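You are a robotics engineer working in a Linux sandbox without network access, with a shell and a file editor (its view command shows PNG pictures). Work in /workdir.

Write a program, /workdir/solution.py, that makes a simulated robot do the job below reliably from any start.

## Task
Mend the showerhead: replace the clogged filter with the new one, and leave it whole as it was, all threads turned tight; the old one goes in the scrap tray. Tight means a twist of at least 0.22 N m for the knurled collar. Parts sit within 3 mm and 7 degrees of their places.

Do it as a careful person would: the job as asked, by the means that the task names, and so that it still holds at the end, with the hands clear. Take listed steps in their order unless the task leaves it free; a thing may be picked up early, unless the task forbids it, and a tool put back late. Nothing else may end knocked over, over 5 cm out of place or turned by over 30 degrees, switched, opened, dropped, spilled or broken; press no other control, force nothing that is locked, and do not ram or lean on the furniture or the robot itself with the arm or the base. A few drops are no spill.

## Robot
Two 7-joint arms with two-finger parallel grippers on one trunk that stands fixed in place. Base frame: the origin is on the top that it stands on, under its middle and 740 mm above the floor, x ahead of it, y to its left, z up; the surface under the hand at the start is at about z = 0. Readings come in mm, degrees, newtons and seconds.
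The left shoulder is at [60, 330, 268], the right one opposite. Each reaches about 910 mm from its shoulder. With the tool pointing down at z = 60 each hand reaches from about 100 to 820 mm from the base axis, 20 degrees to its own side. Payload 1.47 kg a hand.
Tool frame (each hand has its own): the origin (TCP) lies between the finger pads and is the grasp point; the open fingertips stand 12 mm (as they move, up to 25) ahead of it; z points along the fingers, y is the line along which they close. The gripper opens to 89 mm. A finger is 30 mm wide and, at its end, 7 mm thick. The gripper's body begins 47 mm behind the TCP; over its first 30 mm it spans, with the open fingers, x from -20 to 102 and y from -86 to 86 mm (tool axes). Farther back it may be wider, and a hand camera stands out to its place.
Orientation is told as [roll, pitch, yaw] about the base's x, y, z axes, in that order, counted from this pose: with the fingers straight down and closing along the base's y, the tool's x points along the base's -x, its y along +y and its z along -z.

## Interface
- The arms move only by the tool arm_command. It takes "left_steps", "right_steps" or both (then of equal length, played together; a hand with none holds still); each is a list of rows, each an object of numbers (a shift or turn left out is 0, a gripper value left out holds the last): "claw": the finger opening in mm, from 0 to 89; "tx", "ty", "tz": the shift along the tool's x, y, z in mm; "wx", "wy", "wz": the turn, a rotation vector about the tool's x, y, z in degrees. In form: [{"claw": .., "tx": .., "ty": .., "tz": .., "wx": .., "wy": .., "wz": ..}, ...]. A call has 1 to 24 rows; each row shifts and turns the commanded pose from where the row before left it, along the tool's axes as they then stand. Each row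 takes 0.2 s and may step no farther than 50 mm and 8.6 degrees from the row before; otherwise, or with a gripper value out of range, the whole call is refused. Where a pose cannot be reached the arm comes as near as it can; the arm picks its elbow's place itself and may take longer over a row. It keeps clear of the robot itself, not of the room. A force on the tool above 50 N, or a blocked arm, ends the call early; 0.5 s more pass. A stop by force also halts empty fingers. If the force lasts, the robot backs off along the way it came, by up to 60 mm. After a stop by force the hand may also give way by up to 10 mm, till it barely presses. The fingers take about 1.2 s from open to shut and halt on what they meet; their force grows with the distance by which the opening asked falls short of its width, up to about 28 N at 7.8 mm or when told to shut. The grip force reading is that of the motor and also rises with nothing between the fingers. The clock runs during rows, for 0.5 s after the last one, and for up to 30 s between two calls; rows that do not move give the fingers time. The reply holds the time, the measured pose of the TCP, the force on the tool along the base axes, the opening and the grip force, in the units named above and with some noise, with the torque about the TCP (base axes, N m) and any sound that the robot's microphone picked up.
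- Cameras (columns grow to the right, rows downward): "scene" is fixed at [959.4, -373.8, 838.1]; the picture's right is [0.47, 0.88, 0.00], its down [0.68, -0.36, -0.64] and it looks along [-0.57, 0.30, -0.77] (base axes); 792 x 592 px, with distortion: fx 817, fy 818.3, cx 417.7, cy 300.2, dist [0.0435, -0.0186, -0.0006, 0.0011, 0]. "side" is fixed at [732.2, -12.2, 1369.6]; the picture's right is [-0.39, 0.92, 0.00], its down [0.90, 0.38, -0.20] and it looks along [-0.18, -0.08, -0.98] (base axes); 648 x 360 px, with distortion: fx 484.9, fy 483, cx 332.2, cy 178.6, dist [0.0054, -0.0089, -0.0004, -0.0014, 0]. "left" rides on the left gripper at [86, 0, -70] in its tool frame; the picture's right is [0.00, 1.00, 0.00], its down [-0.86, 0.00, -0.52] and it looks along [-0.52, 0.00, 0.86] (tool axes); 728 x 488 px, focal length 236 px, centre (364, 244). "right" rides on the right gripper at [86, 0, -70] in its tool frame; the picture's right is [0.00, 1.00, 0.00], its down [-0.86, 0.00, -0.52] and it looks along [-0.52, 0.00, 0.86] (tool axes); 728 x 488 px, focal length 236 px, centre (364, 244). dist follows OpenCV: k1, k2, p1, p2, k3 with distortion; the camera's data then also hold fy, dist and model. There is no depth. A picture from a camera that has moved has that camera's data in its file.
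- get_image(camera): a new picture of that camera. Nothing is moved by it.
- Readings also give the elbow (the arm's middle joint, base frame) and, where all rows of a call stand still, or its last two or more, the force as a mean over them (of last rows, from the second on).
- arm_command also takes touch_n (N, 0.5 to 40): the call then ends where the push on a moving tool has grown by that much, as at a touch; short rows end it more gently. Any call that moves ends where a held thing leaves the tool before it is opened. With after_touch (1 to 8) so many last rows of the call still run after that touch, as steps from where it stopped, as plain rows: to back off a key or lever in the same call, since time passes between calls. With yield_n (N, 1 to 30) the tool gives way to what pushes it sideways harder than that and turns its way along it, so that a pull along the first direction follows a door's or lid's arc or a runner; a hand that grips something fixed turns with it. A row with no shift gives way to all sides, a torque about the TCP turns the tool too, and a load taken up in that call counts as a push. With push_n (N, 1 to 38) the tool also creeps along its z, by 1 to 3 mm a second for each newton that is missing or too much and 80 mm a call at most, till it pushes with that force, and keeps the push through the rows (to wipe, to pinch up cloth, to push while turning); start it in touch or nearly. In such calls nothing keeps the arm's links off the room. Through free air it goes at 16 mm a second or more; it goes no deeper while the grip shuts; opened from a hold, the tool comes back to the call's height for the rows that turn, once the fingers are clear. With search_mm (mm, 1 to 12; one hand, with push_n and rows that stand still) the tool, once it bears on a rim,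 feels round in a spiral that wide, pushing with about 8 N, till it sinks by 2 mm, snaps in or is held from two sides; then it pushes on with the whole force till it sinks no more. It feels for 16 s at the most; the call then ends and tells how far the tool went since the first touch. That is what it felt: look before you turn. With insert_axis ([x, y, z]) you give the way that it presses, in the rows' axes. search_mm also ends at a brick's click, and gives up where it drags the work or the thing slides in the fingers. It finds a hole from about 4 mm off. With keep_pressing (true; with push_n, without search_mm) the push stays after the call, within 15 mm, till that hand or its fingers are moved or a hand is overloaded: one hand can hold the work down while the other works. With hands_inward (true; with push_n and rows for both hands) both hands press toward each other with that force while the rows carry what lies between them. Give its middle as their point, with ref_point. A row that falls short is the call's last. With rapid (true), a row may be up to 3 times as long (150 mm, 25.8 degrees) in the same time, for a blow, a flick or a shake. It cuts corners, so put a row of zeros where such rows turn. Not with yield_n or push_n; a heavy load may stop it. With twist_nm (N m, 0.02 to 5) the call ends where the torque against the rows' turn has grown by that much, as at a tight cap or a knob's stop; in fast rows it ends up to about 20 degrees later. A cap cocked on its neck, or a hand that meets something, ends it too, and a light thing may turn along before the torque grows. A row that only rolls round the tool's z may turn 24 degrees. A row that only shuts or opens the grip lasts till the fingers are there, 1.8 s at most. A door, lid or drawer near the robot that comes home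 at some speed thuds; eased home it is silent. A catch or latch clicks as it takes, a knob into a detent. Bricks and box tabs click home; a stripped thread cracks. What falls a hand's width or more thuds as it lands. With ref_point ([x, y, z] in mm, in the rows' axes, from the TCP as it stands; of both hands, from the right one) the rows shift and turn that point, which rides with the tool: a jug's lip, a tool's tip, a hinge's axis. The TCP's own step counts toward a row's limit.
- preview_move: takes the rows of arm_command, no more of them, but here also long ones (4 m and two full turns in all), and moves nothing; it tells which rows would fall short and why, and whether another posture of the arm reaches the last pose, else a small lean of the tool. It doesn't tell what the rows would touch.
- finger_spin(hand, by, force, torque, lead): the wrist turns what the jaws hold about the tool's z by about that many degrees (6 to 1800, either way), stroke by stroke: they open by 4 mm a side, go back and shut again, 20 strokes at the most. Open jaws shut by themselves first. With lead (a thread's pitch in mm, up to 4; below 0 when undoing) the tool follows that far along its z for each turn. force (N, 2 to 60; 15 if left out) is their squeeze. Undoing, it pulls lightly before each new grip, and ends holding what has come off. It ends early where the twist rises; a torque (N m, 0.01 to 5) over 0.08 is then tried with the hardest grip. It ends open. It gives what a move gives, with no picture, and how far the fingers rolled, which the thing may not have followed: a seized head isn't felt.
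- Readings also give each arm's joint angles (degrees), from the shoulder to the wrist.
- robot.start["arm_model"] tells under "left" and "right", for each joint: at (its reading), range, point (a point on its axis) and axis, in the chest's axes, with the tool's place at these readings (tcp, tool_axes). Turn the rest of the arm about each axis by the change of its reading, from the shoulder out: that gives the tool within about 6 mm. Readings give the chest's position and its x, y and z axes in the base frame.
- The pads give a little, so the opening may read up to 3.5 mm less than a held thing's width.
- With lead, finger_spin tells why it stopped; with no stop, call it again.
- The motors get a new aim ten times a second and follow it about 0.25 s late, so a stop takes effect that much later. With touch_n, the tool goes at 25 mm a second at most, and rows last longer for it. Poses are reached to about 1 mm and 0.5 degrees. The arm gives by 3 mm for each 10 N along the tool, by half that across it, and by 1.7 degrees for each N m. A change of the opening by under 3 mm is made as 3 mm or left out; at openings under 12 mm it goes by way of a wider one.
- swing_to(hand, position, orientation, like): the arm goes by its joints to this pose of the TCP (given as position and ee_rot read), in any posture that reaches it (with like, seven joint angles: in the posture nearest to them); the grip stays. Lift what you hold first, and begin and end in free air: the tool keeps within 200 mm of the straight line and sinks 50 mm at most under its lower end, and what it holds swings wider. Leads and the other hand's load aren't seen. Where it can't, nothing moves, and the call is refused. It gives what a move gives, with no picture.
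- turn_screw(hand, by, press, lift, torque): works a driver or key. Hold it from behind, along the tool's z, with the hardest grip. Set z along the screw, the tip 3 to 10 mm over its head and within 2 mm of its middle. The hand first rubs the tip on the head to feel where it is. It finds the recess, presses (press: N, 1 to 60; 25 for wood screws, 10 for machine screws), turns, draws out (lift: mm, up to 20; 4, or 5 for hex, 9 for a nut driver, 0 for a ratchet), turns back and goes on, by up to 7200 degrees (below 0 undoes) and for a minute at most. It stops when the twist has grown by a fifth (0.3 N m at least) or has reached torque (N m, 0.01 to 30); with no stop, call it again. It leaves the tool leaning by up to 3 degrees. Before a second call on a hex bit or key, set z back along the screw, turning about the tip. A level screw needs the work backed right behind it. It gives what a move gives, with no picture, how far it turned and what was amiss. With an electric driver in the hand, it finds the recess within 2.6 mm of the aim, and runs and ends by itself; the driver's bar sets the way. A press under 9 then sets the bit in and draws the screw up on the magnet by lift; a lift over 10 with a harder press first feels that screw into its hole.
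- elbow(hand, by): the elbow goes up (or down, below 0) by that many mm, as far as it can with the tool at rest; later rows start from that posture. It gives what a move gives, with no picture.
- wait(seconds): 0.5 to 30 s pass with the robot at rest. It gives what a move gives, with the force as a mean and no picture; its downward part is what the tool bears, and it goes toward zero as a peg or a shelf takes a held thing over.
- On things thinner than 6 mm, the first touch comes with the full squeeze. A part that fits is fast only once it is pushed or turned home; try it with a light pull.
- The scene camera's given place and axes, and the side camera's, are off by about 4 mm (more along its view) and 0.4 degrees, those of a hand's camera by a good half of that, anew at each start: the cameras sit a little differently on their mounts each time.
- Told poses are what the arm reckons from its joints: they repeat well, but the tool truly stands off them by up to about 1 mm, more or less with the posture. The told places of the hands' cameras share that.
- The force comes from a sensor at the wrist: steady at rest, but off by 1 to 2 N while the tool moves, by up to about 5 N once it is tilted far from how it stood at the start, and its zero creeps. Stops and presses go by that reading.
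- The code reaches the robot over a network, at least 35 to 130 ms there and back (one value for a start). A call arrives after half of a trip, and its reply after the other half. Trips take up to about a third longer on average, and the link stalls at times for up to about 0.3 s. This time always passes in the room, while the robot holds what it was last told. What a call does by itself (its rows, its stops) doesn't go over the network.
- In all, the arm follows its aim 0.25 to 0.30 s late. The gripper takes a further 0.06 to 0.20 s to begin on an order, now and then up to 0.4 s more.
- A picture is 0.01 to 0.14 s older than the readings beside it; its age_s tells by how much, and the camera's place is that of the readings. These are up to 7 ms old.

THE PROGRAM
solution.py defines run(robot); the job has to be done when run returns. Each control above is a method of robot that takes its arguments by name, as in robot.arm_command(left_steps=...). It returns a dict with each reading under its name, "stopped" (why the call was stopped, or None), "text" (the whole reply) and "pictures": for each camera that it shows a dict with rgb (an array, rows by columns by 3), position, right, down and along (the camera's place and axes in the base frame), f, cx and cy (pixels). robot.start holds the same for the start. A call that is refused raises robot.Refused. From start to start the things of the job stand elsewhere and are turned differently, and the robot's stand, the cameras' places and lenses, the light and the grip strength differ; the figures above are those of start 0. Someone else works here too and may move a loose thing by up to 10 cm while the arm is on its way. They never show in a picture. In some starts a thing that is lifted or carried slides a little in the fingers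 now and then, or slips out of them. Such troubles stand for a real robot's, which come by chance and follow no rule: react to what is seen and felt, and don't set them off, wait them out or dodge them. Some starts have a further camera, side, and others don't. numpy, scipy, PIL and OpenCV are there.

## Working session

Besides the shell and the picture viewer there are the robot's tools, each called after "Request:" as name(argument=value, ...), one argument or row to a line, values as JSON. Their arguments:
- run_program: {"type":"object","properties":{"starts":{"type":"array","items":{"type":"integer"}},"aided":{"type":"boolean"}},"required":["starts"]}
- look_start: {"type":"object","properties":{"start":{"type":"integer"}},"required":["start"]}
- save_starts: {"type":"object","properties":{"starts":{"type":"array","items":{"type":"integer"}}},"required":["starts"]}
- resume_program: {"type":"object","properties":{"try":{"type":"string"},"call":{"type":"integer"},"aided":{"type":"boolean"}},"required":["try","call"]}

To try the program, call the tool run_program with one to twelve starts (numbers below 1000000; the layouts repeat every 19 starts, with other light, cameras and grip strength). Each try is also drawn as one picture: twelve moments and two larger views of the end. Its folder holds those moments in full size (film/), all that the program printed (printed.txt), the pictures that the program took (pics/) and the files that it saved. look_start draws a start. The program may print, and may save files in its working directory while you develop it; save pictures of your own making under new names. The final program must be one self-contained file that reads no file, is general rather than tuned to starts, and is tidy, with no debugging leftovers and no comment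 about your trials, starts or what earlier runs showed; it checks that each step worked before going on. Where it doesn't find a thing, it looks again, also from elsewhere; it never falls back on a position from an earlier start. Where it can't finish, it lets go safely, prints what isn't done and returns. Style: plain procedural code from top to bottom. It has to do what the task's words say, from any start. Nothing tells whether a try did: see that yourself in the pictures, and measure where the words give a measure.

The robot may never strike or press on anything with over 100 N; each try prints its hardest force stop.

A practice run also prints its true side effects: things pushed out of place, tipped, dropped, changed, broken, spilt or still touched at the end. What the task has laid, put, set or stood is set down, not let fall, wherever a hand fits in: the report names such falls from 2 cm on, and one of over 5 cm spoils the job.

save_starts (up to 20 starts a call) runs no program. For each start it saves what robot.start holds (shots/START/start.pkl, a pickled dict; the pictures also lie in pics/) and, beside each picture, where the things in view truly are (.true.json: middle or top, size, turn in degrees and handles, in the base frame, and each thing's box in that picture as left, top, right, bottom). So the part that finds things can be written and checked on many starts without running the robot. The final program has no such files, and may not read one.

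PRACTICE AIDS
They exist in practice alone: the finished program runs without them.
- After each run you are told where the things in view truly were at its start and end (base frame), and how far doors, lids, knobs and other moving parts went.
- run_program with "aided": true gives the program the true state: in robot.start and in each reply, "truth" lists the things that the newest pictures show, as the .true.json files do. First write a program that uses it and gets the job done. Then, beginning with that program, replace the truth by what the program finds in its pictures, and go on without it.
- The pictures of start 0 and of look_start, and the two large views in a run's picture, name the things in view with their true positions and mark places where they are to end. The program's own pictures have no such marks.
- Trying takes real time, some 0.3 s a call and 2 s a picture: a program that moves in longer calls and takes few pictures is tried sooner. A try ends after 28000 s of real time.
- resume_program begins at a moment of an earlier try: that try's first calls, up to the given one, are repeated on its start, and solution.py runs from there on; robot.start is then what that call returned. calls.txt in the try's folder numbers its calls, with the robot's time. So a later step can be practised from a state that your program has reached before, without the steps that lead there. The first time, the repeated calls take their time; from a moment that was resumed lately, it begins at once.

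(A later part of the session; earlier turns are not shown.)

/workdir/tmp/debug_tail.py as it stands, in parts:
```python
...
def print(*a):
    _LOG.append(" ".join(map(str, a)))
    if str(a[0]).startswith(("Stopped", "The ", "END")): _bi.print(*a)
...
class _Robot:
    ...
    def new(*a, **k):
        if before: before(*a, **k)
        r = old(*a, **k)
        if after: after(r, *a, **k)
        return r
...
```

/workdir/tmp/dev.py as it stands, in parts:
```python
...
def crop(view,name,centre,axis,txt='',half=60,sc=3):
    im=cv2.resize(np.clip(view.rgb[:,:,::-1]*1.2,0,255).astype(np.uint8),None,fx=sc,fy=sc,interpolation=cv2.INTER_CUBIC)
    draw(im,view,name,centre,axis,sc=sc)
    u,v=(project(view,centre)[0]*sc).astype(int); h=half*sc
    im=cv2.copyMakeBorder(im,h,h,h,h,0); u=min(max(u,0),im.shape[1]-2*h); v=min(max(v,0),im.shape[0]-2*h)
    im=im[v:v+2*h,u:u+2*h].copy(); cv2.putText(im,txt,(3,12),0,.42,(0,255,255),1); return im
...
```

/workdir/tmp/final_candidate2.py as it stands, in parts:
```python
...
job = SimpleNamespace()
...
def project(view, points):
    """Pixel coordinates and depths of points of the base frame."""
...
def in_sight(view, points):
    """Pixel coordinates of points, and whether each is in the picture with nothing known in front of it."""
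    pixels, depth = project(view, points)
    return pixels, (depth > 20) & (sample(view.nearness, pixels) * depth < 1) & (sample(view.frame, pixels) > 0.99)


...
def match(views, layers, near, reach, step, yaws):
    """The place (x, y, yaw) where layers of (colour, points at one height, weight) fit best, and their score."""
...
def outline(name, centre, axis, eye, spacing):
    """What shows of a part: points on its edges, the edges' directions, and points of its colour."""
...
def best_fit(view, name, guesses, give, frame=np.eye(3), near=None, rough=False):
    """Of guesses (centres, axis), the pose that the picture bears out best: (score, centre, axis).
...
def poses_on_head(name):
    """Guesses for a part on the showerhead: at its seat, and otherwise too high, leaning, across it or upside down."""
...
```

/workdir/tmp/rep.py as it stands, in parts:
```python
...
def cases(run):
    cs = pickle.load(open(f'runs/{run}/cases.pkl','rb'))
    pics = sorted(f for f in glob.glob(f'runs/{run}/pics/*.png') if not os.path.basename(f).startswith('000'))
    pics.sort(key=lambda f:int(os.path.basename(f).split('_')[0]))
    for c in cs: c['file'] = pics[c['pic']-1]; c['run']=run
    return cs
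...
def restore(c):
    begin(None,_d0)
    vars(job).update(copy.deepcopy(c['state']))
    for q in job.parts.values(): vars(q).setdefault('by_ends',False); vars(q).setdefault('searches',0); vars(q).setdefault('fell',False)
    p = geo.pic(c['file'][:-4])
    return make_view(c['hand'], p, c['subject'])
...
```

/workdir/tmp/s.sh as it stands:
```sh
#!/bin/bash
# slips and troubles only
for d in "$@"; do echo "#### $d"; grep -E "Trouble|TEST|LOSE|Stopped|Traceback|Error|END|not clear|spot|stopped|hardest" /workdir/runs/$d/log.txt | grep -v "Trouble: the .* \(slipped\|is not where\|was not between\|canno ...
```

Request:
run_program(
  starts=[318,156,157,158,159,160,162,163,164,165,166,167],
  aided=true,
)

```text
start 318: the program ran to its end; ended at 563 s after 297 calls; force stops 0; side effects: none; picture: runs/060_start318/film.png
truly, at the start (base frame, mm): new filter middle [272.0, 133.0, 30.0], turned -155.0 degrees; spray face middle [175.0, 50.0, 96.0], turned -90.0 degrees; knurled collar middle [175.0, 50.0, 79.0], turned -90.0 degrees; scrap tray top [172.0, -130.0, 4.0], turned -58.0 degrees; leaflet middle [492.0, 64.0, 133.0], turned -89.0 degrees; tape measure middle [545.0, -230.0, 33.0], turned -3.0 degrees; scrap tray middle [172.0, -130.0, 14.0], turned -58.0 degrees
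truly, at the end (base frame, mm): spray face middle [175.0, 50.0, 96.0], turned -111.0 degrees; knurled collar middle [175.0, 50.0, 79.0], turned -15.0 degrees; clogged filter middle [172.0, -131.0, 34.0], turned -90.0 degrees; scrap tray top [172.0, -130.0, 4.0], turned -58.0 degrees; leaflet middle [492.0, 64.0, 133.0], turned -89.0 degrees; scrap tray middle [172.0, -130.0, 14.0], turned -58.0 degrees; tape measure middle [545.0, -230.0, 33.0], turned -3.0 degrees
The collar is tightened with 0.43 N m.
The new filter is in, the showerhead is whole and tight, and the clogged filter is in the scrap tray.
END [c297 p55 t563] cpu 100

start 156: the program ran to its end; ended at 776 s after 416 calls; force stops 0; side effects: none; picture: runs/060_start156/film.png
truly, at the start (base frame, mm): new filter middle [191.0, 242.0, 30.0], turned -161.0 degrees; spray face middle [225.0, 50.0, 96.0], turned -90.0 degrees; knurled collar middle [225.0, 50.0, 79.0], turned -90.0 degrees; scrap tray top [156.0, -106.0, 4.0], turned -72.0 degrees; leaflet middle [488.0, 50.0, 133.0], turned -86.0 degrees; tape measure middle [595.0, -230.0, 33.0], turned -3.0 degrees
truly, at the end (base frame, mm): spray face middle [225.0, 50.0, 96.0], turned -90.0 degrees; knurled collar middle [225.0, 50.0, 79.0], turned 21.0 degrees; clogged filter middle [156.0, -107.0, 34.0], turned -90.0 degrees; scrap tray top [156.0, -106.0, 4.0], turned -72.0 degrees; leaflet middle [488.0, 50.0, 133.0], turned -86.0 degrees; small spray bottle trigger middle [645.0, -461.0, 180.0], turned to -0.0 degrees (shut 0.0, open 20.0); tape measure middle [595.0, -230.0, 33.0], turned -3.0 degrees
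truly, parts that move: small spray bottle trigger turns from 0 (shut) to 20 (open) degrees: -0 at the start, -0 to -0 on the way, -0 at the end
The collar is tightened with 0.45 N m.
The new filter is in, the showerhead is whole and tight, and the clogged filter is in the scrap tray.
END [c416 p73 t776] cpu 159

start 157: the program ran to its end; ended at 581 s after 307 calls; force stops 0; side effects: none; picture: runs/060_start157/film.png
truly, at the start (base frame, mm): new filter middle [147.0, 178.0, 30.0], turned -47.0 degrees; spray face middle [225.0, -100.0, 96.0], turned -90.0 degrees; knurled collar middle [225.0, -100.0, 79.0], turned -90.0 degrees; scrap tray top [254.0, -310.0, 4.0], turned -88.0 degrees; leaflet middle [548.0, -103.0, 133.0], turned -82.0 degrees; scrap tray middle [254.0, -310.0, 14.0], turned -88.0 degrees; tape measure middle [595.0, -380.0, 33.0], turned -3.0 degrees
truly, at the end (base frame, mm): spray face middle [225.0, -101.0, 96.0], turned -89.0 degrees; knurled collar middle [225.0, -100.0, 79.0], turned 22.0 degrees; clogged filter middle [259.0, -309.0, 34.0], turned -50.0 degrees; scrap tray top [254.0, -310.0, 4.0], turned -88.0 degrees; leaflet middle [548.0, -103.0, 133.0], turned -82.0 degrees
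The collar is tightened with 0.44 N m.
The new filter is in, the showerhead is whole and tight, and the clogged filter is in the scrap tray.
END [c307 p52 t581] cpu 92

start 158: the program ran to its end; ended at 605 s after 321 calls; force stops 0; side effects: none; picture: runs/060_start158/film.png
truly, at the start (base frame, mm): new filter middle [221.0, 326.0, 30.0], turned -173.0 degrees; spray face middle [175.0, 0.0, 96.0], turned -90.0 degrees; knurled collar middle [175.0, 0.0, 79.0], turned -90.0 degrees; scrap tray top [91.0, -195.0, 4.0], turned -107.0 degrees; leaflet middle [463.0, 129.0, 133.0], turned -75.0 degrees; tape measure middle [545.0, -280.0, 33.0], turned -3.0 degrees; scrap tray middle [91.0, -195.0, 14.0], turned -107.0 degrees
truly, at the end (base frame, mm): spray face middle [175.0, 0.0, 96.0], turned -90.0 degrees; knurled collar middle [175.0, 0.0, 79.0], turned 25.0 degrees; clogged filter middle [93.0, -174.0, 34.0], turned 30.0 degrees; scrap tray top [91.0, -195.0, 4.0], turned -107.0 degrees; leaflet middle [463.0, 129.0, 133.0], turned -75.0 degrees; tape measure middle [545.0, -280.0, 33.0], turned -3.0 degrees
The collar is tightened with 0.49 N m.
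The new filter is in, the showerhead is whole and tight, and the clogged filter is in the scrap tray.
END [c321 p54 t605] cpu 103

start 159: the program ran to its end; ended at 595 s after 320 calls; force stops 0; side effects: none; picture: runs/060_start159/film.png
truly, at the start (base frame, mm): new filter middle [227.0, -132.0, 30.0], turned -139.0 degrees; spray face middle [500.0, -75.0, 96.0], turned 0.0 degrees; knurled collar middle [500.0, -75.0, 79.0], turned 0.0 degrees; scrap tray top [696.0, -61.0, 4.0], turned 12.0 degrees; leaflet middle [394.0, 130.0, 133.0], turned -1.0 degrees; scrap tray middle [696.0, -61.0, 14.0], turned 12.0 degrees
truly, at the end (base frame, mm): spray face middle [500.0, -75.0, 96.0], turned 3.0 degrees; knurled collar middle [500.0, -75.0, 79.0], turned 109.0 degrees; clogged filter middle [697.0, -63.0, 34.0], turned 0.0 degrees; scrap tray top [696.0, -61.0, 4.0], turned 12.0 degrees; leaflet middle [394.0, 130.0, 133.0], turned -1.0 degrees; scrap tray middle [696.0, -61.0, 14.0], turned 12.0 degrees
The collar is tightened with 0.48 N m.
The new filter is in, the showerhead is whole and tight, and the clogged filter is in the scrap tray.
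END [c320 p58 t595] cpu 108

start 160: the program ran to its end; ended at 566 s after 285 calls; force stops 0; side effects: none; picture: runs/060_start160/film.png
truly, at the start (base frame, mm): new filter middle [216.0, -322.0, 30.0], turned 167.0 degrees; spray face middle [75.0, -100.0, 96.0], turned 90.0 degrees; knurled collar middle [75.0, -100.0, 79.0], turned 90.0 degrees; scrap tray top [196.0, 97.0, 4.0], turned 86.0 degrees; scrap tray middle [196.0, 97.0, 14.0], turned 86.0 degrees
truly, at the end (base frame, mm): spray face middle [75.0, -100.0, 96.0], turned 89.0 degrees; knurled collar middle [75.0, -100.0, 79.0], turned 179.0 degrees; clogged filter middle [198.0, 95.0, 34.0], turned 90.0 degrees; scrap tray top [196.0, 97.0, 4.0], turned 86.0 degrees; leaflet middle [-218.0, -222.0, 133.0], turned 71.0 degrees; scrap tray middle [196.0, 97.0, 14.0], turned 86.0 degrees; tape measure middle [-295.0, 180.0, 33.0], turned 177.0 degrees
The collar is tightened with 0.74 N m.
The new filter is in, the showerhead is whole and tight, and the clogged filter is in the scrap tray.
END [c285 p50 t566] cpu 92

start 162: the program ran to its end; ended at 547 s after 293 calls; force stops 0; side effects: none; picture: runs/060_start162/film.png
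truly, at the start (base frame, mm): new filter middle [194.0, -194.0, 30.0], turned -49.0 degrees; spray face middle [400.0, -75.0, 96.0], turned 0.0 degrees; knurled collar middle [400.0, -75.0, 79.0], turned 0.0 degrees; scrap tray top [649.0, -135.0, 4.0], turned -5.0 degrees; leaflet middle [347.0, 99.0, 133.0], turned -2.0 degrees
truly, at the end (base frame, mm): spray face middle [400.0, -75.0, 96.0], turned -4.0 degrees; knurled collar middle [400.0, -75.0, 79.0], turned 102.0 degrees; clogged filter middle [651.0, -134.0, 34.0], turned 0.0 degrees; scrap tray top [649.0, -135.0, 4.0], turned -5.0 degrees; tape measure middle [681.0, 295.0, 33.0], turned 87.0 degrees; scrap tray middle [649.0, -135.0, 14.0], turned -5.0 degrees; leaflet middle [347.0, 99.0, 133.0], turned -2.0 degrees
The collar is tightened with 0.61 N m.
The new filter is in, the showerhead is whole and tight, and the clogged filter is in the scrap tray.
END [c293 p51 t547] cpu 89

start 163: the program ran to its end; ended at 561 s after 294 calls; force stops 0; side effects: none; picture: runs/060_start163/film.png
truly, at the start (base frame, mm): new filter middle [319.0, 70.0, 30.0], turned -45.0 degrees; spray face middle [225.0, 0.0, 96.0], turned -90.0 degrees; knurled collar middle [225.0, 0.0, 79.0], turned -90.0 degrees; scrap tray top [88.0, -162.0, 4.0], turned -123.0 degrees; leaflet middle [532.0, 22.0, 133.0], turned -84.0 degrees; tape measure middle [595.0, -280.0, 33.0], turned -3.0 degrees; scrap tray middle [88.0, -162.0, 14.0], turned -123.0 degrees
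truly, at the end (base frame, mm): spray face middle [225.0, 0.0, 96.0], turned -89.0 degrees; knurled collar middle [225.0, 0.0, 79.0], turned 20.0 degrees; clogged filter middle [100.0, -146.0, 34.0], turned -90.0 degrees; scrap tray top [88.0, -162.0, 4.0], turned -123.0 degrees; leaflet middle [532.0, 22.0, 133.0], turned -84.0 degrees; small spray bottle trigger middle [646.0, -511.0, 180.0], turned to -0.0 degrees (shut 0.0, open 20.0); tape measure middle [595.0, -280.0, 33.0], turned -3.0 degrees
truly, parts that move: small spray bottle trigger turns from 0 (shut) to 20 (open) degrees: -0 at the start, -0 to -0 on the way, -0 at the end
The collar is tightened with 0.50 N m.
The new filter is in, the showerhead is whole and tight, and the clogged filter is in the scrap tray.
END [c294 p50 t561] cpu 88

start 164: the program ran to its end; ended at 659 s after 353 calls; force stops 0; side effects: none; picture: runs/060_start164/film.png
truly, at the start (base frame, mm): new filter middle [367.0, 342.0, 30.0], turned -140.0 degrees; spray face middle [301.0, 194.0, 96.0], turned -135.0 degrees; knurled collar middle [301.0, 194.0, 79.0], turned -135.0 degrees; scrap tray top [132.0, 78.0, 4.0], turned -137.0 degrees; leaflet middle [485.0, 61.0, 133.0], turned -140.0 degrees; tape measure middle [364.0, -265.0, 33.0], turned -48.0 degrees
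truly, at the end (base frame, mm): spray face middle [300.0, 195.0, 96.0], turned -135.0 degrees; knurled collar middle [301.0, 194.0, 79.0], turned -24.0 degrees; clogged filter middle [135.0, 84.0, 21.0], turned -112.0 degrees; scrap tray top [132.0, 78.0, 4.0], turned -137.0 degrees; leaflet middle [485.0, 61.0, 133.0], turned -140.0 degrees; tape measure middle [364.0, -265.0, 33.0], turned -48.0 degrees; scrap tray middle [132.0, 78.0, 14.0], turned -137.0 degrees
truly, parts that move: small spray bottle trigger turns from 0 (shut) to 20 (open) degrees: -0 at the start, -0 to -0 on the way, -0 at the end
The collar is tightened with 0.42 N m.
The new filter is in, the showerhead is whole and tight, and the clogged filter is in the scrap tray.
END [c353 p63 t659] cpu 134

start 165: the program ran to its end; ended at 553 s after 293 calls; force stops 0; side effects: none; picture: runs/060_start165/film.png
truly, at the start (base frame, mm): new filter middle [167.0, -162.0, 30.0], turned -67.0 degrees; spray face middle [500.0, -75.0, 96.0], turned 0.0 degrees; knurled collar middle [500.0, -75.0, 79.0], turned 0.0 degrees; scrap tray top [751.0, -78.0, 4.0], turned 20.0 degrees; leaflet middle [457.0, 165.0, 133.0], turned 13.0 degrees
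truly, at the end (base frame, mm): spray face middle [501.0, -75.0, 96.0], turned 0.0 degrees; knurled collar middle [500.0, -75.0, 79.0], turned 112.0 degrees; clogged filter middle [752.0, -74.0, 34.0], turned 0.0 degrees; scrap tray top [751.0, -78.0, 4.0], turned 20.0 degrees; leaflet middle [457.0, 165.0, 133.0], turned 13.0 degrees; scrap tray middle [751.0, -78.0, 14.0], turned 20.0 degrees
The collar is tightened with 0.51 N m.
The new filter is in, the showerhead is whole and tight, and the clogged filter is in the scrap tray.
END [c293 p51 t553] cpu 88

start 166: the program ran to its end; ended at 559 s after 291 calls; force stops 0; side effects: none; picture: runs/060_start166/film.png
truly, at the start (base frame, mm): new filter middle [272.0, 133.0, 30.0], turned -155.0 degrees; spray face middle [175.0, 50.0, 96.0], turned -90.0 degrees; knurled collar middle [175.0, 50.0, 79.0], turned -90.0 degrees; scrap tray top [172.0, -130.0, 4.0], turned -58.0 degrees; leaflet middle [492.0, 64.0, 133.0], turned -89.0 degrees; tape measure middle [545.0, -230.0, 33.0], turned -3.0 degrees; scrap tray middle [172.0, -130.0, 14.0], turned -58.0 degrees
truly, at the end (base frame, mm): spray face middle [176.0, 50.0, 96.0], turned -110.0 degrees; knurled collar middle [175.0, 50.0, 79.0], turned -8.0 degrees; clogged filter middle [172.0, -130.0, 34.0], turned -90.0 degrees; scrap tray top [172.0, -130.0, 4.0], turned -58.0 degrees; leaflet middle [492.0, 64.0, 133.0], turned -89.0 degrees; scrap tray middle [172.0, -130.0, 14.0], turned -58.0 degrees; tape measure middle [545.0, -230.0, 33.0], turned -3.0 degrees
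truly, parts that move: small spray bottle trigger turns from 0 (shut) to 20 (open) degrees: -0 at the start, -0 to -0 on the way, -0 at the end
The collar is tightened with 0.75 N m.
The new filter is in, the showerhead is whole and tight, and the clogged filter is in the scrap tray.
END [c291 p51 t559] cpu 95

start 167: the program ran to its end; ended at 600 s after 305 calls; force stops 0; side effects: none; picture: runs/060_start167/film.png
truly, at the start (base frame, mm): new filter middle [94.0, -16.0, 30.0], turned 52.0 degrees; spray face middle [275.0, -250.0, 96.0], turned -90.0 degrees; knurled collar middle [275.0, -250.0, 79.0], turned -90.0 degrees; scrap tray top [237.0, -547.0, 4.0], turned -103.0 degrees; leaflet middle [573.0, -241.0, 133.0], turned -91.0 degrees; scrap tray middle [237.0, -547.0, 14.0], turned -103.0 degrees; tape measure middle [645.0, -530.0, 33.0], turned -3.0 degrees
truly, at the end (base frame, mm): spray face middle [276.0, -250.0, 96.0], turned -89.0 degrees; knurled collar middle [275.0, -250.0, 79.0], turned 24.0 degrees; clogged filter middle [232.0, -547.0, 34.0], turned -90.0 degrees; scrap tray top [237.0, -548.0, 4.0], turned -103.0 degrees; leaflet middle [573.0, -241.0, 133.0], turned -91.0 degrees
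The collar is tightened with 0.43 N m.
The new filter is in, the showerhead is whole and tight, and the clogged filter is in the scrap tray.
END [c305 p52 t600] cpu 99
```

```bash
cd /workdir; tmp/s.sh $(cd runs; ls -d 060_*) ; grep "old filter" runs/060_start318/log.txt | cut -c1-200; ls runs/059_start318/pics/*.png | sed 's/.*\///' | tr '\n' ' '; cat tmp/t_s.py
```

```text
#### 060_start156
ROUTE not clear? [c2] left None low 359 blocked 2 max 4.0 [[369,347,371,0,0,0],[365,264,490,0,0,99],[360,180,420,0,0,199]]
spot [c15] new filter 0.65 ([189,237,30],[0,0,1])
LOSE [c161] new filter slipped  [] [202.2,169,157.3] TRUE [191,242,30] tilt 0
LOSE [c166] new filter absent [0.19,0.3] [225.1,49.8,74] TRUE [226,250,17] tilt 91
spot [c170] new filter 0.51 ([231,251,17.5],[0.71,0.71,0])
ROUTE not clear? [c186] left None low 398 blocked 0 max 7.5 [[510,281,420,0,-0,219],[510,281,450,0,-0,219],[383,189,450,0,22,249],
Trouble: the new filter lies otherwise than was thought.
ROUTE not clear? [c193] left None low 75 blocked 0 max 7.3 [[218,244,101,0,45,230],[218,244,131,0,45,230],[262,208,131,0,15,229],[
Trouble: the new filter lies otherwise than was thought.
ROUTE not clear? [c199] left None low 75 blocked 0 max 5.9 [[251,229,100,0,-15,139],[236,236,101,0,-28,96],[221,243,101,0,-40,54]]
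END [c416] cpu 159
#### 060_start157
ROUTE not clear? [c5] right None low 358 blocked 1 max 3.9 [[342,-312,371,0,0,0],[351,-221,490,0,0,-94],[360,-130,420,0,0,-187]]
spot [c16] new filter 0.65 ([149,175,30],[0,0,1])
END [c307] cpu 92
#### 060_start158
spot [c17] new filter 0.66 ([224,324,30],[0,0,1])
END [c321] cpu 103
#### 060_start159
spot [c15] new filter 0.59 ([218,-132,30],[0,0,1])
LOSE [c148] new filter absent [0.06,0.19] [218,-132,30] TRUE [162,-102,30] tilt 0
spot [c156] new filter 0.58 ([150,-100,30],[0,0,1])
END [c320] cpu 108
#### 060_start160
spot [c15] new filter 0.59 ([221,-322,30],[0,0,1])
END [c285] cpu 92
#### 060_start162
ROUTE not clear? [c6] left None low 283 blocked 0 max 5.7 [[382,86,296,0,0,0],[388,-61,370,0,0,45],[360,30,370,0,0,164],[360,30,34
spot [c18] new filter 0.59 ([203,-195,30],[0,0,1])
Trouble: the collar has slid in the fingers.
END [c293] cpu 89
#### 060_start163
spot [c16] new filter 0.58 ([318,69,30],[0,0,1])
END [c294] cpu 88
#### 060_start164
spot [c13] new filter 0.68 ([372,337,30],[0,0,1])
Trouble: the right hand finds no way to [-11. 170. 100.   0.  -0. -70.].
LOSE [c144] old filter slipped  [] [164.9,103.8,123.2] TRUE [300,194,74] tilt 0
spot [c148] old filter 0.41 ([254,95,17.5],[0.92,-0.38,0])
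LOSE [c153] old filter absent [0.44,0.48] [254,95,17.5] TRUE [255,97,17] tilt 91
spot [c161] old filter 0.27 ([249,100,17.5],[-0.92,0.38,0])
Trouble: the old filter lies otherwise than was thought.
END [c353] cpu 134
#### 060_start165
ROUTE not clear? [c1] left None low 306 blocked 0 max 10.9 [[372,122,318,0,0,-0],[408,-18,450,0,0,49],[410,80,450,0,0,176],[410,80
spot [c15] new filter 0.58 ([175,-159,30],[0,0,1])
END [c293] cpu 88
#### 060_start166
spot [c15] new filter 0.69 ([271,131,30],[0,0,1])
ROUTE not clear? [c93] right face low 129 blocked 0 max 5.0 [[175,50,163,0,0,-110],[168,13,193,0,-0,-146],[79,122,109,0,-0,-130]]
END [c291] cpu 95
#### 060_start167
spot [c15] new filter 0.55 ([96,-19,30],[0,0,1])
END [c305] cpu 99
#### 060_start318
spot [c15] new filter 0.6 ([276,135,30],[0,0,1])
LOSE [c80] collar slipped  [] [294.6,-22,35.1] TRUE [295,-23,85] tilt 0
LOSE [c86] collar absent [0.36,0.5] [175.1,49.9,85] TRUE [345,-15,10] tilt 0
spot [c90] collar 0.69 ([344,-15,10.2],[0,0,1])
END [c297] cpu 100
   sight [c138 p27 t270] old filter right [0.78, 0.84] head [174.8, 49.5, 73.9] [-0.0, 0.0, 1.0] TRUE [175.0, 50.0, 74.0] tilt 0 yaw -90.0
   grip  [c147 p28 t286] old filter [0.74, 0.74] in hand [-0.6, -0.0, 33.7] -0.1 change [-0.2, -0.0, 0.2] -> [171.9, -131.9, 105.2] TRUE [172.0, -131.0, 105.0] tilt 0 yaw -90.0
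   sight [c154 p31 t295] old filter right [0.89] tray [172.0, -132.5, 34.0] [0.0, -0.0, 1.0] TRUE [172.0, -131.0, 34.0] tilt 0 yaw -90.0
000_left.png 000_right.png 000_scene.png 000_side.png 011_scene.png 012_right.png 013_left.png 014_side.png 015_scene.png 016_right.png 017_left.png 018_side.png 024_right.png 028_right.png 032_right.png 036_right.png 039_right.png 099_right.png 105_right.png 112_right.png 121_right.png 127_right.png 133_right.png 142_right.png 148_right.png 154_right.png 161_right.png 166_right.png 172_right.png 177_right.png 187_right.png 188_scene.png 189_side.png 194_right.png 200_right.png 205_right.png 212_right.png 221_right.png 230_right.png 235_right.png 242_right.png 246_right.png 252_right.png 255_right.png 260_right.png 266_right.png 271_right.png 277_right.png 279_right.png 284_right.png 291_right.png 295_right.png 301_right.png 304_right.png 309_right.png 356_right.png 357_scene.png 358_right.png 359_left.png 360_side.png exec(open('/workdir/tmp/rep.py').read())
run,pic=sys.argv[1],int(sys.argv[2])
cs=pickle.load(open(f'runs/{run}/cases.pkl','rb')); c=[c for c in cs if c['pic']==pic][0]
pics=sorted(glob.glob(f'runs/{run}/pics/*.png'),key=lambda f:int(os.path.basename(f).split('_')[0]))
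pics=[f for f in pics if not os.path.basename(f).startswith('000')]
c['file']=pics[pic-1]; print(c['file'],c['hand'],true_of(c))
v=restore(c); name=c['subject']; v.wary=True
job.cells=cell_centres(); set_room(stand_heights())
g,cr=poses_on_table(name,24)
im=np.asarray(geo.pic(c['file'][:-4])['rgb'],np.uint8)[...,::-1].copy(); out=[]
for label,gs,give,rough in(('rest',g,(3,3,.4,1,1,6),False),('restz',g,(3,3,3,1,1,6),False),('crooked',cr+g,(4,4,4,8,8,8),True)):
    s,ce,ax=best_fit(v,name,gs,give,rough=rough); print(label,round(s,2),ce.round(1),ax.round(2))
    pts,_,paint=outline(name,ce,ax,v.eye,2); px,seen=in_sight(v,ce+pts); m=project(v,ce)[0].astype(int)
    K=5; cr_=cv2.resize(cv2.copyMakeBorder(im,60,60,60,60,0)[m[1]:m[1]+120,m[0]:m[0]+120],None,fx=K,fy=K,interpolation=cv2.INTER_CUBIC)
    for p,sn in zip(px,seen): cv2.circle(cr_,tuple(((p-m+60.5)*K).astype(int).tolist()),1,(0,255,0) if sn else (0,0,255),-1)
    out.append(cr_)
cv2.imwrite('tmp/o.png',np.hstack(out))
```

```bash
cd /workdir; cat tmp/rep.py; cat runs/059_start318/pics/154_right.json; python3 - <<'EOF'
from PIL import Image
ims=[Image.open(f'runs/059_start318/pics/{n}_right.png').crop((264,100,464,300)).resize((400,400),Image.BICUBIC) for n in (148,154,161,166,172,177)]
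o=Image.new('RGB',(1200,800))
for i,m in enumerate(ims): o.paste(m,(i%3*400,i//3*400))
o.save('tmp/o.png')
EOF
```

```text
exec(open('/workdir/tmp/dev.py').read())
import copy
NAMES = {"collar": "knurled collar", "face": "spray face", "disc": "diffuser disc", "old filter": "clogged filter", "new filter": "new filter"}
def cases(run):
    cs = pickle.load(open(f'runs/{run}/cases.pkl','rb'))
    pics = sorted(f for f in glob.glob(f'runs/{run}/pics/*.png') if not os.path.basename(f).startswith('000'))
    pics.sort(key=lambda f:int(os.path.basename(f).split('_')[0]))
    for c in cs: c['file'] = pics[c['pic']-1]; c['run']=run
    return cs
_d0 = geo.load(0)
def restore(c):
    begin(None,_d0)
    vars(job).update(copy.deepcopy(c['state']))
    for q in job.parts.values(): vars(q).setdefault('by_ends',False); vars(q).setdefault('searches',0); vars(q).setdefault('fell',False)
    p = geo.pic(c['file'][:-4])
    return make_view(c['hand'], p, c['subject'])
def true_of(c, name=None):
    for t in c['truth']:
        if t['name']==NAMES[name or c['subject']]: return t
def restore_full(c, s):
    d=geo.load(s); begin(None,d)
    views=[make_view(k,p) for k,p in d['pictures'].items()]
    map_table(views); vars(job).update(copy.deepcopy(c['state']))
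    for f in sorted(glob.glob(f"runs/{c['run']}/pics/*.png"), key=lambda f:int(os.path.basename(f).split('_')[0]))[4:12]:
        cam=f[:-4].split('_')[-1]
        p=geo.pic(f[:-4])
        if cam in SHOULDER:
            A=np.array([p['right'],p['down'],p['along']]).T@job.mount[cam][1]
            job.reading[cam+'_position']=list(np.array(p['position'])-A@job.mount[cam][0])
            map_table([make_view(cam,p)])
    vars(job).update(copy.deepcopy(c['state'])); map_obstacles()
{"position": [205.4, 130.9, 219.2], "right": [0.9384, -0.3456, -0.0009], "down": [-0.2956, -0.8039, 0.5162], "along": [-0.1791, -0.4842, -0.8565], "f": 235.8, "cx": 364.0, "cy": 244.0, "age_s": 0.084}
```

View /workdir/tmp/o.png

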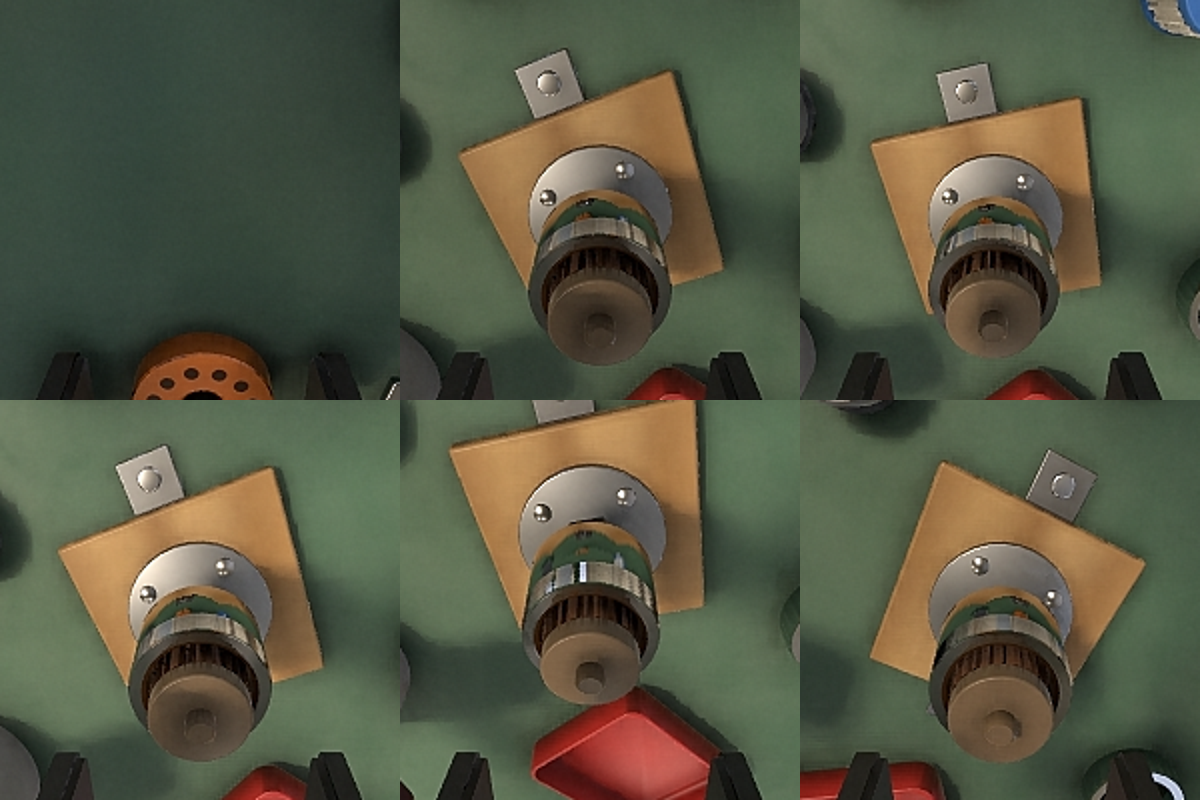

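```bash
cd /workdir; cat > tmp/t_h.py <<'EOF'
exec(open('/workdir/tmp/rep.py').read())
c=[c for c in cases('060_start318') if c['pic']==27][0]
out=[]
for n in (154,161,166,172,177):
    c['file']=f'runs/059_start318/pics/{n}_right.png'
    p=geo.pic(c['file'][:-4]); restore(c)
    raw=np.array([86,0,-70.])
    A=np.array([p['right'],p['down'],p['along']]).T@job.mount['right'][1]
    m0=geo.pic(cases('060_start318')[0]['file'][:-4])
    cc=[x for x in cases('060_start318') if x['pic']==27][0]; p0=geo.pic(cc['file'][:-4])
    A0=np.array([p0['right'],p0['down'],p0['along']]).T@job.mount['right'][1]
    raw=(np.array(p0['position'])-cc['state']['reading']['right_position'])@A0
    c['state']['reading']['right_position']=list(np.array(p['position'])-A@raw)
    v=restore(c); name='old filter'
    g,cr=poses_on_head(name)
    r1=best_fit(v,name,g,(3,3,.4,1,1,6)); r2=best_fit(v,name,cr+g,(4,4,4,8,8,8))
    print(n,*[(round(r[0],2),r[1].round(1),r[2].round(2)) for r in (r1,r2)])
    im=np.asarray(p['rgb'],np.uint8)[...,::-1].copy()
    for s,ce,ax in (r1,r2):
        pts,_,paint=outline(name,ce,ax,v.eye,2); px,seen=in_sight(v,ce+pts); m=project(v,ce)[0].astype(int)
        K=3; cr_=cv2.resize(cv2.copyMakeBorder(im,60,60,60,60,0)[m[1]:m[1]+120,m[0]:m[0]+120],None,fx=K,fy=K,interpolation=cv2.INTER_CUBIC)
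        for q,sn in zip(px,seen): cv2.circle(cr_,tuple(((q-m+60.5)*K).astype(int).tolist()),1,(0,255,0) if sn else (0,0,255),-1)
        out.append(cr_)
cv2.imwrite('tmp/o.png',np.vstack([np.hstack(out[0:8:2]),np.hstack(out[1:8:2])]))
EOF
python3 tmp/t_h.py; grep -h "sight.*filter.* head" runs/0[45]*/log.txt runs/060*/log.txt | grep -o "\[0\.[0-9]*, 0\.[0-9]*\] head.*" | awk -F'[][,]' '{d=$3-$2; if (d>0.06) print d, $0}' | sort -rn | cut -c1-170 | head -50
```

```text
154 (np.float64(0.75), array([174.6,  49. ,  73.9]), array([-0.,  0.,  1.])) (np.float64(0.85), array([178.3,  56.6,  89.7]), array([0.07, 0.36, 0.93]))
161 (np.float64(0.81), array([174.9,  49. ,  73.9]), array([-0.,  0.,  1.])) (np.float64(0.82), array([174.7,  48.1,  73. ]), array([0.  , 0.01, 1.  ]))
166 (np.float64(0.71), array([174.9,  49.2,  73.9]), array([-0.,  0.,  1.])) (np.float64(0.81), array([178.6,  56.3,  89.5]), array([0.06, 0.36, 0.93]))
172 (np.float64(0.78), array([174.9,  49.5,  73.9]), array([0., 0., 1.])) (np.float64(0.8), array([175.3,  48.6,  73.1]), array([-0.02,  0.01,  1.  ]))
177 (np.float64(0.8), array([175.8,  48.9,  73.9]), array([-0.,  0.,  1.])) (np.float64(0.84), array([177.3,  46.9,  71.7]), array([-0.04,  0.03,  1.  ]))
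0.75 [0.1, 0.85] head [561.1, -28.0, 95.2] [0.91, -0.28, 0.3] TRUE [562.0, -29.0, 97.0] tilt 72 yaw 40.0
0.66 [0.13, 0.79] head [309.0, 210.4, 100.2] [0.45, 0.83, 0.33] TRUE [307.0, 206.0, 97.0] tilt 71 yaw 127.0
0.65 [0.32, 0.97] head [217.3, -4.4, 97.1] [-0.58, -0.27, 0.77] TRUE [214.0, -5.0, 99.0] tilt 39 yaw -99.0
0.65 [0.12, 0.77] head [283.7, -239.9, 96.6] [0.63, 0.71, 0.33] TRUE [284.0, -240.0, 97.0] tilt 71 yaw 147.0
0.64 [0.18, 0.82] head [283.6, -240.4, 95.1] [0.63, 0.7, 0.33] TRUE [284.0, -240.0, 97.0] tilt 71 yaw 147.0
0.63 [0.17, 0.8] head [63.9, -106.3, 94.9] [-0.79, -0.44, 0.42] TRUE [63.0, -107.0, 97.0] tilt 65 yaw 107.0
0.62 [0.04, 0.66] head [223.5, -3.0, 99.3] [0.37, 0.6, -0.71] TRUE [29.0, -86.0, 17.0] tilt 91 yaw -98.0
0.62 [0.02, 0.64] head [223.8, -4.0, 98.2] [0.37, 0.59, -0.72] TRUE [29.0, -86.0, 17.0] tilt 91 yaw -98.0
0.61 [0.03, 0.64] head [225.1, -8.4, 95.6] [0.38, 0.59, -0.72] TRUE [74.0, -40.0, 17.0] tilt 91 yaw -97.0
0.61 [0.03, 0.64] head [222.3, -4.7, 95.9] [0.37, 0.59, -0.72] TRUE [29.0, -86.0, 17.0] tilt 91 yaw -98.0
0.6 [0.09, 0.69] head [221.7, 4.4, 110.9] [-0.27, -0.51, -0.81] TRUE [29.0, -86.0, 17.0] tilt 91 yaw -98.0
0.59 [0.1, 0.69] head [236.2, 11.5, 112.7] [-0.27, -0.26, -0.93] TRUE [74.0, -40.0, 17.0] tilt 91 yaw -97.0
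0.58 [0.08, 0.66] head [226.1, 7.2, 103.3] [-0.27, -0.25, -0.93] TRUE [29.0, -86.0, 17.0] tilt 91 yaw -98.0
0.56 [0.18, 0.74] head [230.5, 13.2, 117.9] [-0.12, -0.19, -0.98] TRUE [29.0, -86.0, 17.0] tilt 91 yaw -98.0
0.56 [0.15, 0.71] head [233.4, 9.2, 109.6] [-0.13, -0.34, -0.93] TRUE [29.0, -86.0, 17.0] tilt 91 yaw -98.0
0.55 [0.1, 0.65] head [69.2, -103.3, 94.7] [0.78, 0.44, -0.43] TRUE [63.0, -107.0, 97.0] tilt 65 yaw 107.0
0.54 [0.08, 0.62] head [234.3, 11.4, 111.0] [-0.29, -0.2, -0.94] TRUE [29.0, -86.0, 17.0] tilt 91 yaw -98.0
0.51 [0.14, 0.65] head [235.3, 3.6, 112.7] [-0.06, -0.53, -0.85] TRUE [29.0, -86.0, 17.0] tilt 91 yaw -98.0
0.5 [0.14, 0.64] head [232.0, 11.6, 109.3] [-0.21, -0.2, -0.96] TRUE [74.0, -40.0, 17.0] tilt 91 yaw -97.0
0.49 [0.26, 0.75] head [63.6, -106.4, 97.6] [-0.79, -0.45, 0.4] TRUE [63.0, -107.0, 97.0] tilt 65 yaw 107.0
0.4 [0.26, 0.66] head [562.7, -29.4, 95.8] [0.91, -0.27, 0.32] TRUE [562.0, -29.0, 97.0] tilt 72 yaw 40.0
0.35 [0.38, 0.73] head [211.1, -3.6, 96.0] [-0.55, -0.29, 0.79] TRUE [214.0, -5.0, 99.0] tilt 39 yaw -99.0
0.15 [0.73, 0.88] head [180.2, 147.4, 89.3] [0.35, -0.04, 0.93] TRUE [174.0, 150.0, 74.0] tilt 0 yaw -90.0
0.13 [0.53, 0.66] head [229.1, 106.8, 88.5] [0.02, 0.35, 0.94] TRUE [225.0, 100.0, 74.0] tilt 0 yaw -90.0
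0.11 [0.73, 0.84] head [180.1, 147.4, 89.3] [0.37, -0.06, 0.93] TRUE [174.0, 150.0, 74.0] tilt 0 yaw -90.0
0.11 [0.71, 0.82] head [178.0, 55.9, 89.1] [0.11, 0.37, 0.92] TRUE [175.0, 50.0, 74.0] tilt 0 yaw -90.0
0.1 [0.7, 0.8] head [500.4, -75.2, 74.0] [0.0, -0.0, 1.0] TRUE [501.0, -75.0, 74.0] tilt 0 yaw -78.0
0.1 [0.6, 0.7] head [74.2, -98.5, 74.0] [0.01, -0.0, 1.0] TRUE [76.0, -100.0, 74.0] tilt 0 yaw 146.0
0.08 [0.76, 0.84] head [174.8, 49.8, 73.9] [0.0, -0.0, 1.0] TRUE [175.0, 50.0, 74.0] tilt 0 yaw -82.0
0.08 [0.61, 0.69] head [173.7, 151.2, 73.9] [-0.0, 0.01, 1.0] TRUE [174.0, 150.0, 74.0] tilt 0 yaw -90.0
0.07 [0.8, 0.87] head [297.7, 193.5, 74.1] [0.01, 0.0, 1.0] TRUE [300.0, 194.0, 74.0] tilt 0 yaw 35.0
0.07 [0.79, 0.86] head [400.1, -75.0, 74.0] [-0.0, -0.0, 1.0] TRUE [400.0, -74.0, 74.0] tilt 0 yaw -49.0
0.07 [0.79, 0.86] head [300.2, 194.8, 73.9] [0.0, 0.0, 1.0] TRUE [301.0, 195.0, 74.0] tilt 0 yaw 102.0
0.07 [0.79, 0.86] head [225.0, 99.2, 73.9] [-0.0, 0.0, 1.0] TRUE [225.0, 100.0, 74.0] tilt 0 yaw -90.0
0.07 [0.76, 0.83] head [75.6, -98.2, 73.9] [-0.0, -0.0, 1.0] TRUE [76.0, -100.0, 74.0] tilt 0 yaw 90.0
0.07 [0.75, 0.82] head [175.2, 49.3, 73.9] [-0.0, -0.0, 1.0] TRUE [175.0, 50.0, 74.0] tilt 0 yaw -90.0
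0.07 [0.73, 0.8] head [174.8, 48.7, 73.9] [0.0, 0.0, 1.0] TRUE [175.0, 50.0, 74.0] tilt 0 yaw -90.0
0.07 [0.61, 0.68] head [499.4, -74.5, 73.9] [0.0, 0.0, 1.0] TRUE [501.0, -74.0, 74.0] tilt 0 yaw -76.0
0.06 [0.75, 0.81] head [75.7, -99.8, 74.0] [-0.0, 0.0, 1.0] TRUE [76.0, -100.0, 74.0] tilt 0 yaw 167.0
0.06 [0.69, 0.75] head [225.0, 0.1, 73.9] [0.0, -0.0, 1.0] TRUE [225.0, -1.0, 74.0] tilt 0 yaw -45.0
```

View /workdir/tmp/o.png

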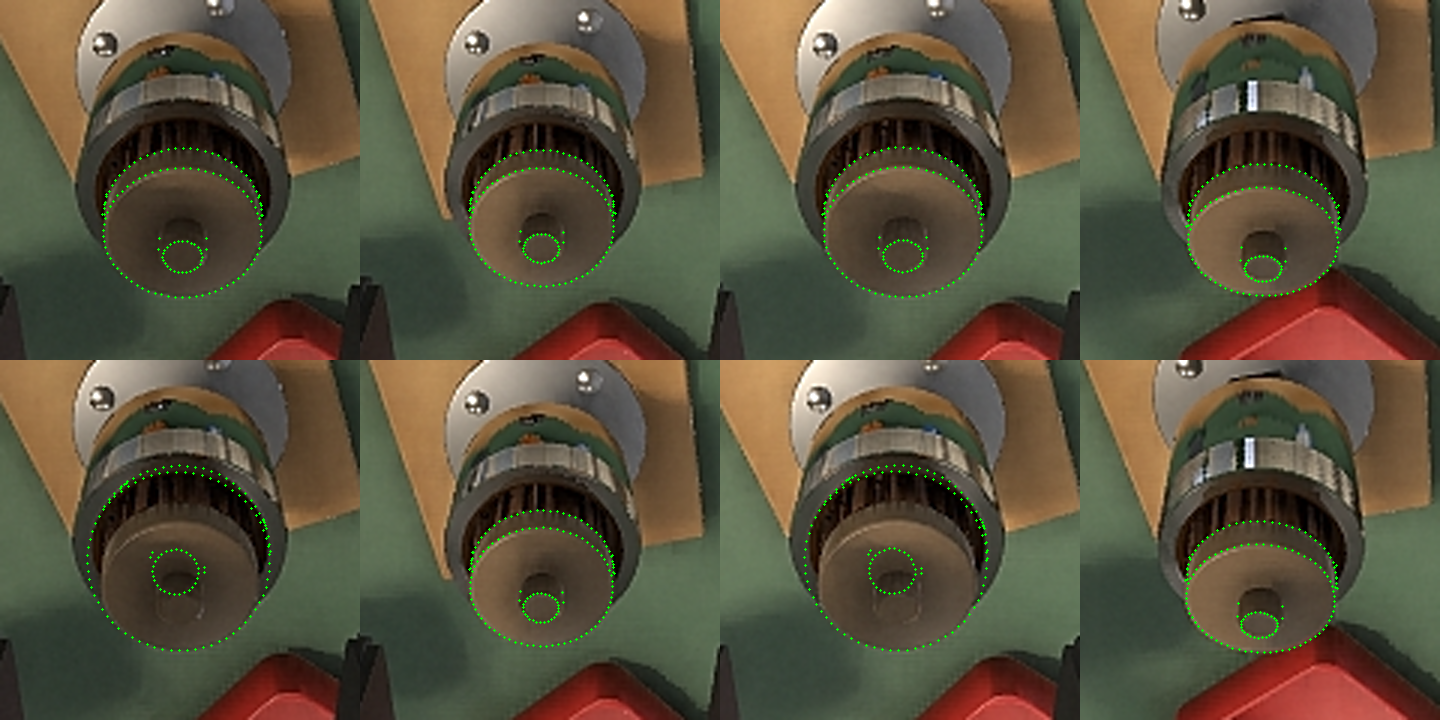

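```bash
cd /workdir; cat > tmp/stat_sight.py <<'EOF'
import re,glob,ast,sys,numpy as np
rows=[]
for f in sorted(glob.glob('runs/0*/log.txt')):
    if int(f[5:8])<int(sys.argv[1]): continue
    for l in open(f):
        m=re.match(r'\s*sight \[c(\d+) p(\d+).*?\] (.*?) (left|right) (\[.*?\]) (\w+) (\[.*?\]) (\[.*?\]) TRUE (\[.*?\]) tilt (\d+)',l)
        if not m: continue
        sc,c,a,t=[np.array(ast.literal_eval(m.group(i))) for i in (5,7,8,9)]
        tilt=np.degrees(np.arccos(np.clip(a[2],-1,1))); tt=float(m.group(10))
        if m.group(3)=='disc': tilt,tt=min(tilt,180-tilt),min(tt,180-tt)
        rows.append((f.split('/')[1],m.group(2),m.group(3),m.group(6),sc.tolist(),round(float(np.linalg.norm(c-t)),1),round(tilt),tt))
print(len(rows))
for r in rows:
    if r[5]>5 and r[5]<40 or abs(r[6]-r[7])>15 and r[5]<40: print(*r)
EOF
python3 tmp/stat_sight.py 41 | sort -k3,5 | cut -c1-110 | head -120
```

```text
2446
041_start53 15 collar head [0.52, 0.66] 5.1 0 9.0
057_start151 67 collar table [0.31] 5.1 180 170.0
057_start151 68 collar table [0.4] 11.5 180 170.0
057_start151 69 collar table [0.51] 11.2 180 170.0
054_start123 16 collar table [0.64, 0.67] 2.8 180 0.0
057_start151 66 collar table [0.65] 5.2 0 170.0
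057_start151 19 collar table [0.7] 5.2 0 170.0
054_start121 81 face head [0.36, 0.4] 15.6 0 32.0
054_start121 92 face head [0.37, 0.47] 17.6 18 34.0
054_start121 93 face head [0.37, 0.47] 15.2 0 34.0
054_start121 80 face head [0.43, 0.57] 26.2 0 32.0
054_start123 18 face head [0.53, 0.76] 7.5 0 0.0
054_start123 17 face head [0.7, 0.85] 7.3 0 0.0
054_start126 56 face table [0.36, 0.38] 5.1 96 96.0
054_start126 51 face table [0.46] 5.1 180 180.0
054_start126 52 face table [0.49] 5.7 180 180.0
048_start38 23 face table [0.64, 0.65] 15.4 96 96.0
041_start48 58 face table [0.79] 21.0 96 96.0
046_start38 14 face table [0.86] 5.5 180 164.0
047_start38 14 face table [0.87] 5.3 180 164.0
048_start38 14 face table [0.87] 5.4 180 164.0
046_start38 24 face table [0.89] 5.5 180 164.0
046_start38 37 face table [0.89] 5.5 180 164.0
046_start38 47 face table [0.89] 5.6 180 164.0
054_start123 34 new filter head [0.13, 0.79] 5.8 71 71.0
054_start123 35 new filter head [-0.02, 0.82] 5.9 71 71.0
041_start63 50 new filter table [0.32, 0.64] 6.4 114 67.0
041_start63 55 new filter table [0.66] 6.6 91 91.0
041_start63 56 new filter table [0.73] 7.0 90 91.0
041_start63 62 new filter table [0.69] 6.4 91 91.0
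041_start63 63 new filter table [0.71] 6.6 91 91.0
041_start63 65 new filter table [0.75] 8.0 90 91.0
042_start66 27 new filter table [0.61, 0.59] 5.1 0 0.0
042_start70 27 new filter table [0.76] 6.9 0 0.0
049_start56 21 new filter table [0.9] 5.8 92 91.0
054_start122 55 new filter table [0.56, 0.56] 6.7 90 91.0
054_start123 57 new filter table [0.65] 5.1 91 91.0
054_start123 62 new filter table [0.72] 5.9 0 0.0
055_start143 42 new filter table [0.37] 9.2 89 91.0
055_start143 43 new filter table [0.66] 6.0 90 91.0
057_start147 45 new filter table [0.73] 7.3 89 91.0
057_start149 41 new filter table [0.52, 0.55] 7.5 90 91.0
057_start149 42 new filter table [0.51, 0.55] 8.8 91 91.0
057_start149 43 new filter table [0.53, 0.53] 6.1 90 91.0
057_start153 57 new filter table [0.58, 0.73] 6.5 90 91.0
057_start153 58 new filter table [0.84] 13.4 89 91.0
057_start153 59 new filter table [0.9] 14.5 88 91.0
057_start153 61 new filter table [0.4, 0.74] 13.8 87 91.0
057_start153 66 new filter table [0.56, 0.62] 5.9 90 91.0
060_start156 35 new filter table [0.53, 0.54] 29.7 90 91.0
060_start156 38 new filter table [0.91] 6.1 91 91.0
060_start156 39 new filter table [0.91] 6.1 91 91.0
041_start55 34 old filter head [0.73, 0.84] 16.7 22 0.0
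041_start55 36 old filter head [0.73, 0.88] 16.7 22 0.0
054_start122 26 old filter head [0.1, 0.65] 7.6 115 65.0
055_start136 22 old filter head [0.53, 0.66] 16.5 20 0.0
057_start147 28 old filter head [0.71, 0.82] 16.5 23 0.0
052_start201 17 old filter table [0.53, 0.52] 6.6 89 91.0
053_start201 13 old filter table [0.55, 0.53] 6.6 89 91.0
055_start136 31 old filter table [0.5, 0.58] 7.2 90 91.0
055_start136 32 old filter table [0.68] 7.3 90 91.0
055_start139 31 old filter table [0.4, 0.55] 6.3 90 91.0
055_start139 32 old filter table [0.44] 5.2 91 91.0
055_start139 42 old filter table [0.34, 0.51] 7.0 87 91.0
055_start142 41 old filter table [0.53, 0.49] 22.6 90 91.0
055_start142 43 old filter table [0.62, 0.6] 7.2 89 91.0
060_start164 32 old filter table [0.66] 6.5 89 91.0
041_start53 42 old filter tray [0.47, 0.52] 6.4 90 91.0
051_start52 18 old filter tray [0.44, 0.62] 18.9 139 91.0
054_start128 84 old filter tray [0.48, 0.49] 7.6 90 91.0
055_start136 38 old filter tray [0.47, 0.44] 24.4 90 91.0
055_start139 51 old filter tray [0.48, 0.5] 21.4 89 131.0
055_start142 53 old filter tray [0.52, 0.5] 8.1 90 91.0
055_start142 54 old filter tray [0.34, 0.57] 23.3 162 91.0
055_start142 55 old filter tray [0.39, 0.51] 10.8 90 91.0
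055_start142 56 old filter tray [0.54, 0.54] 7.2 90 91.0
055_start142 57 old filter tray [0.57] 6.5 89 91.0
056_start142 13 old filter tray [0.25, 0.5] 24.3 154 91.0
056_start142 22 old filter tray [0.34, 0.53] 22.1 147 91.0
```

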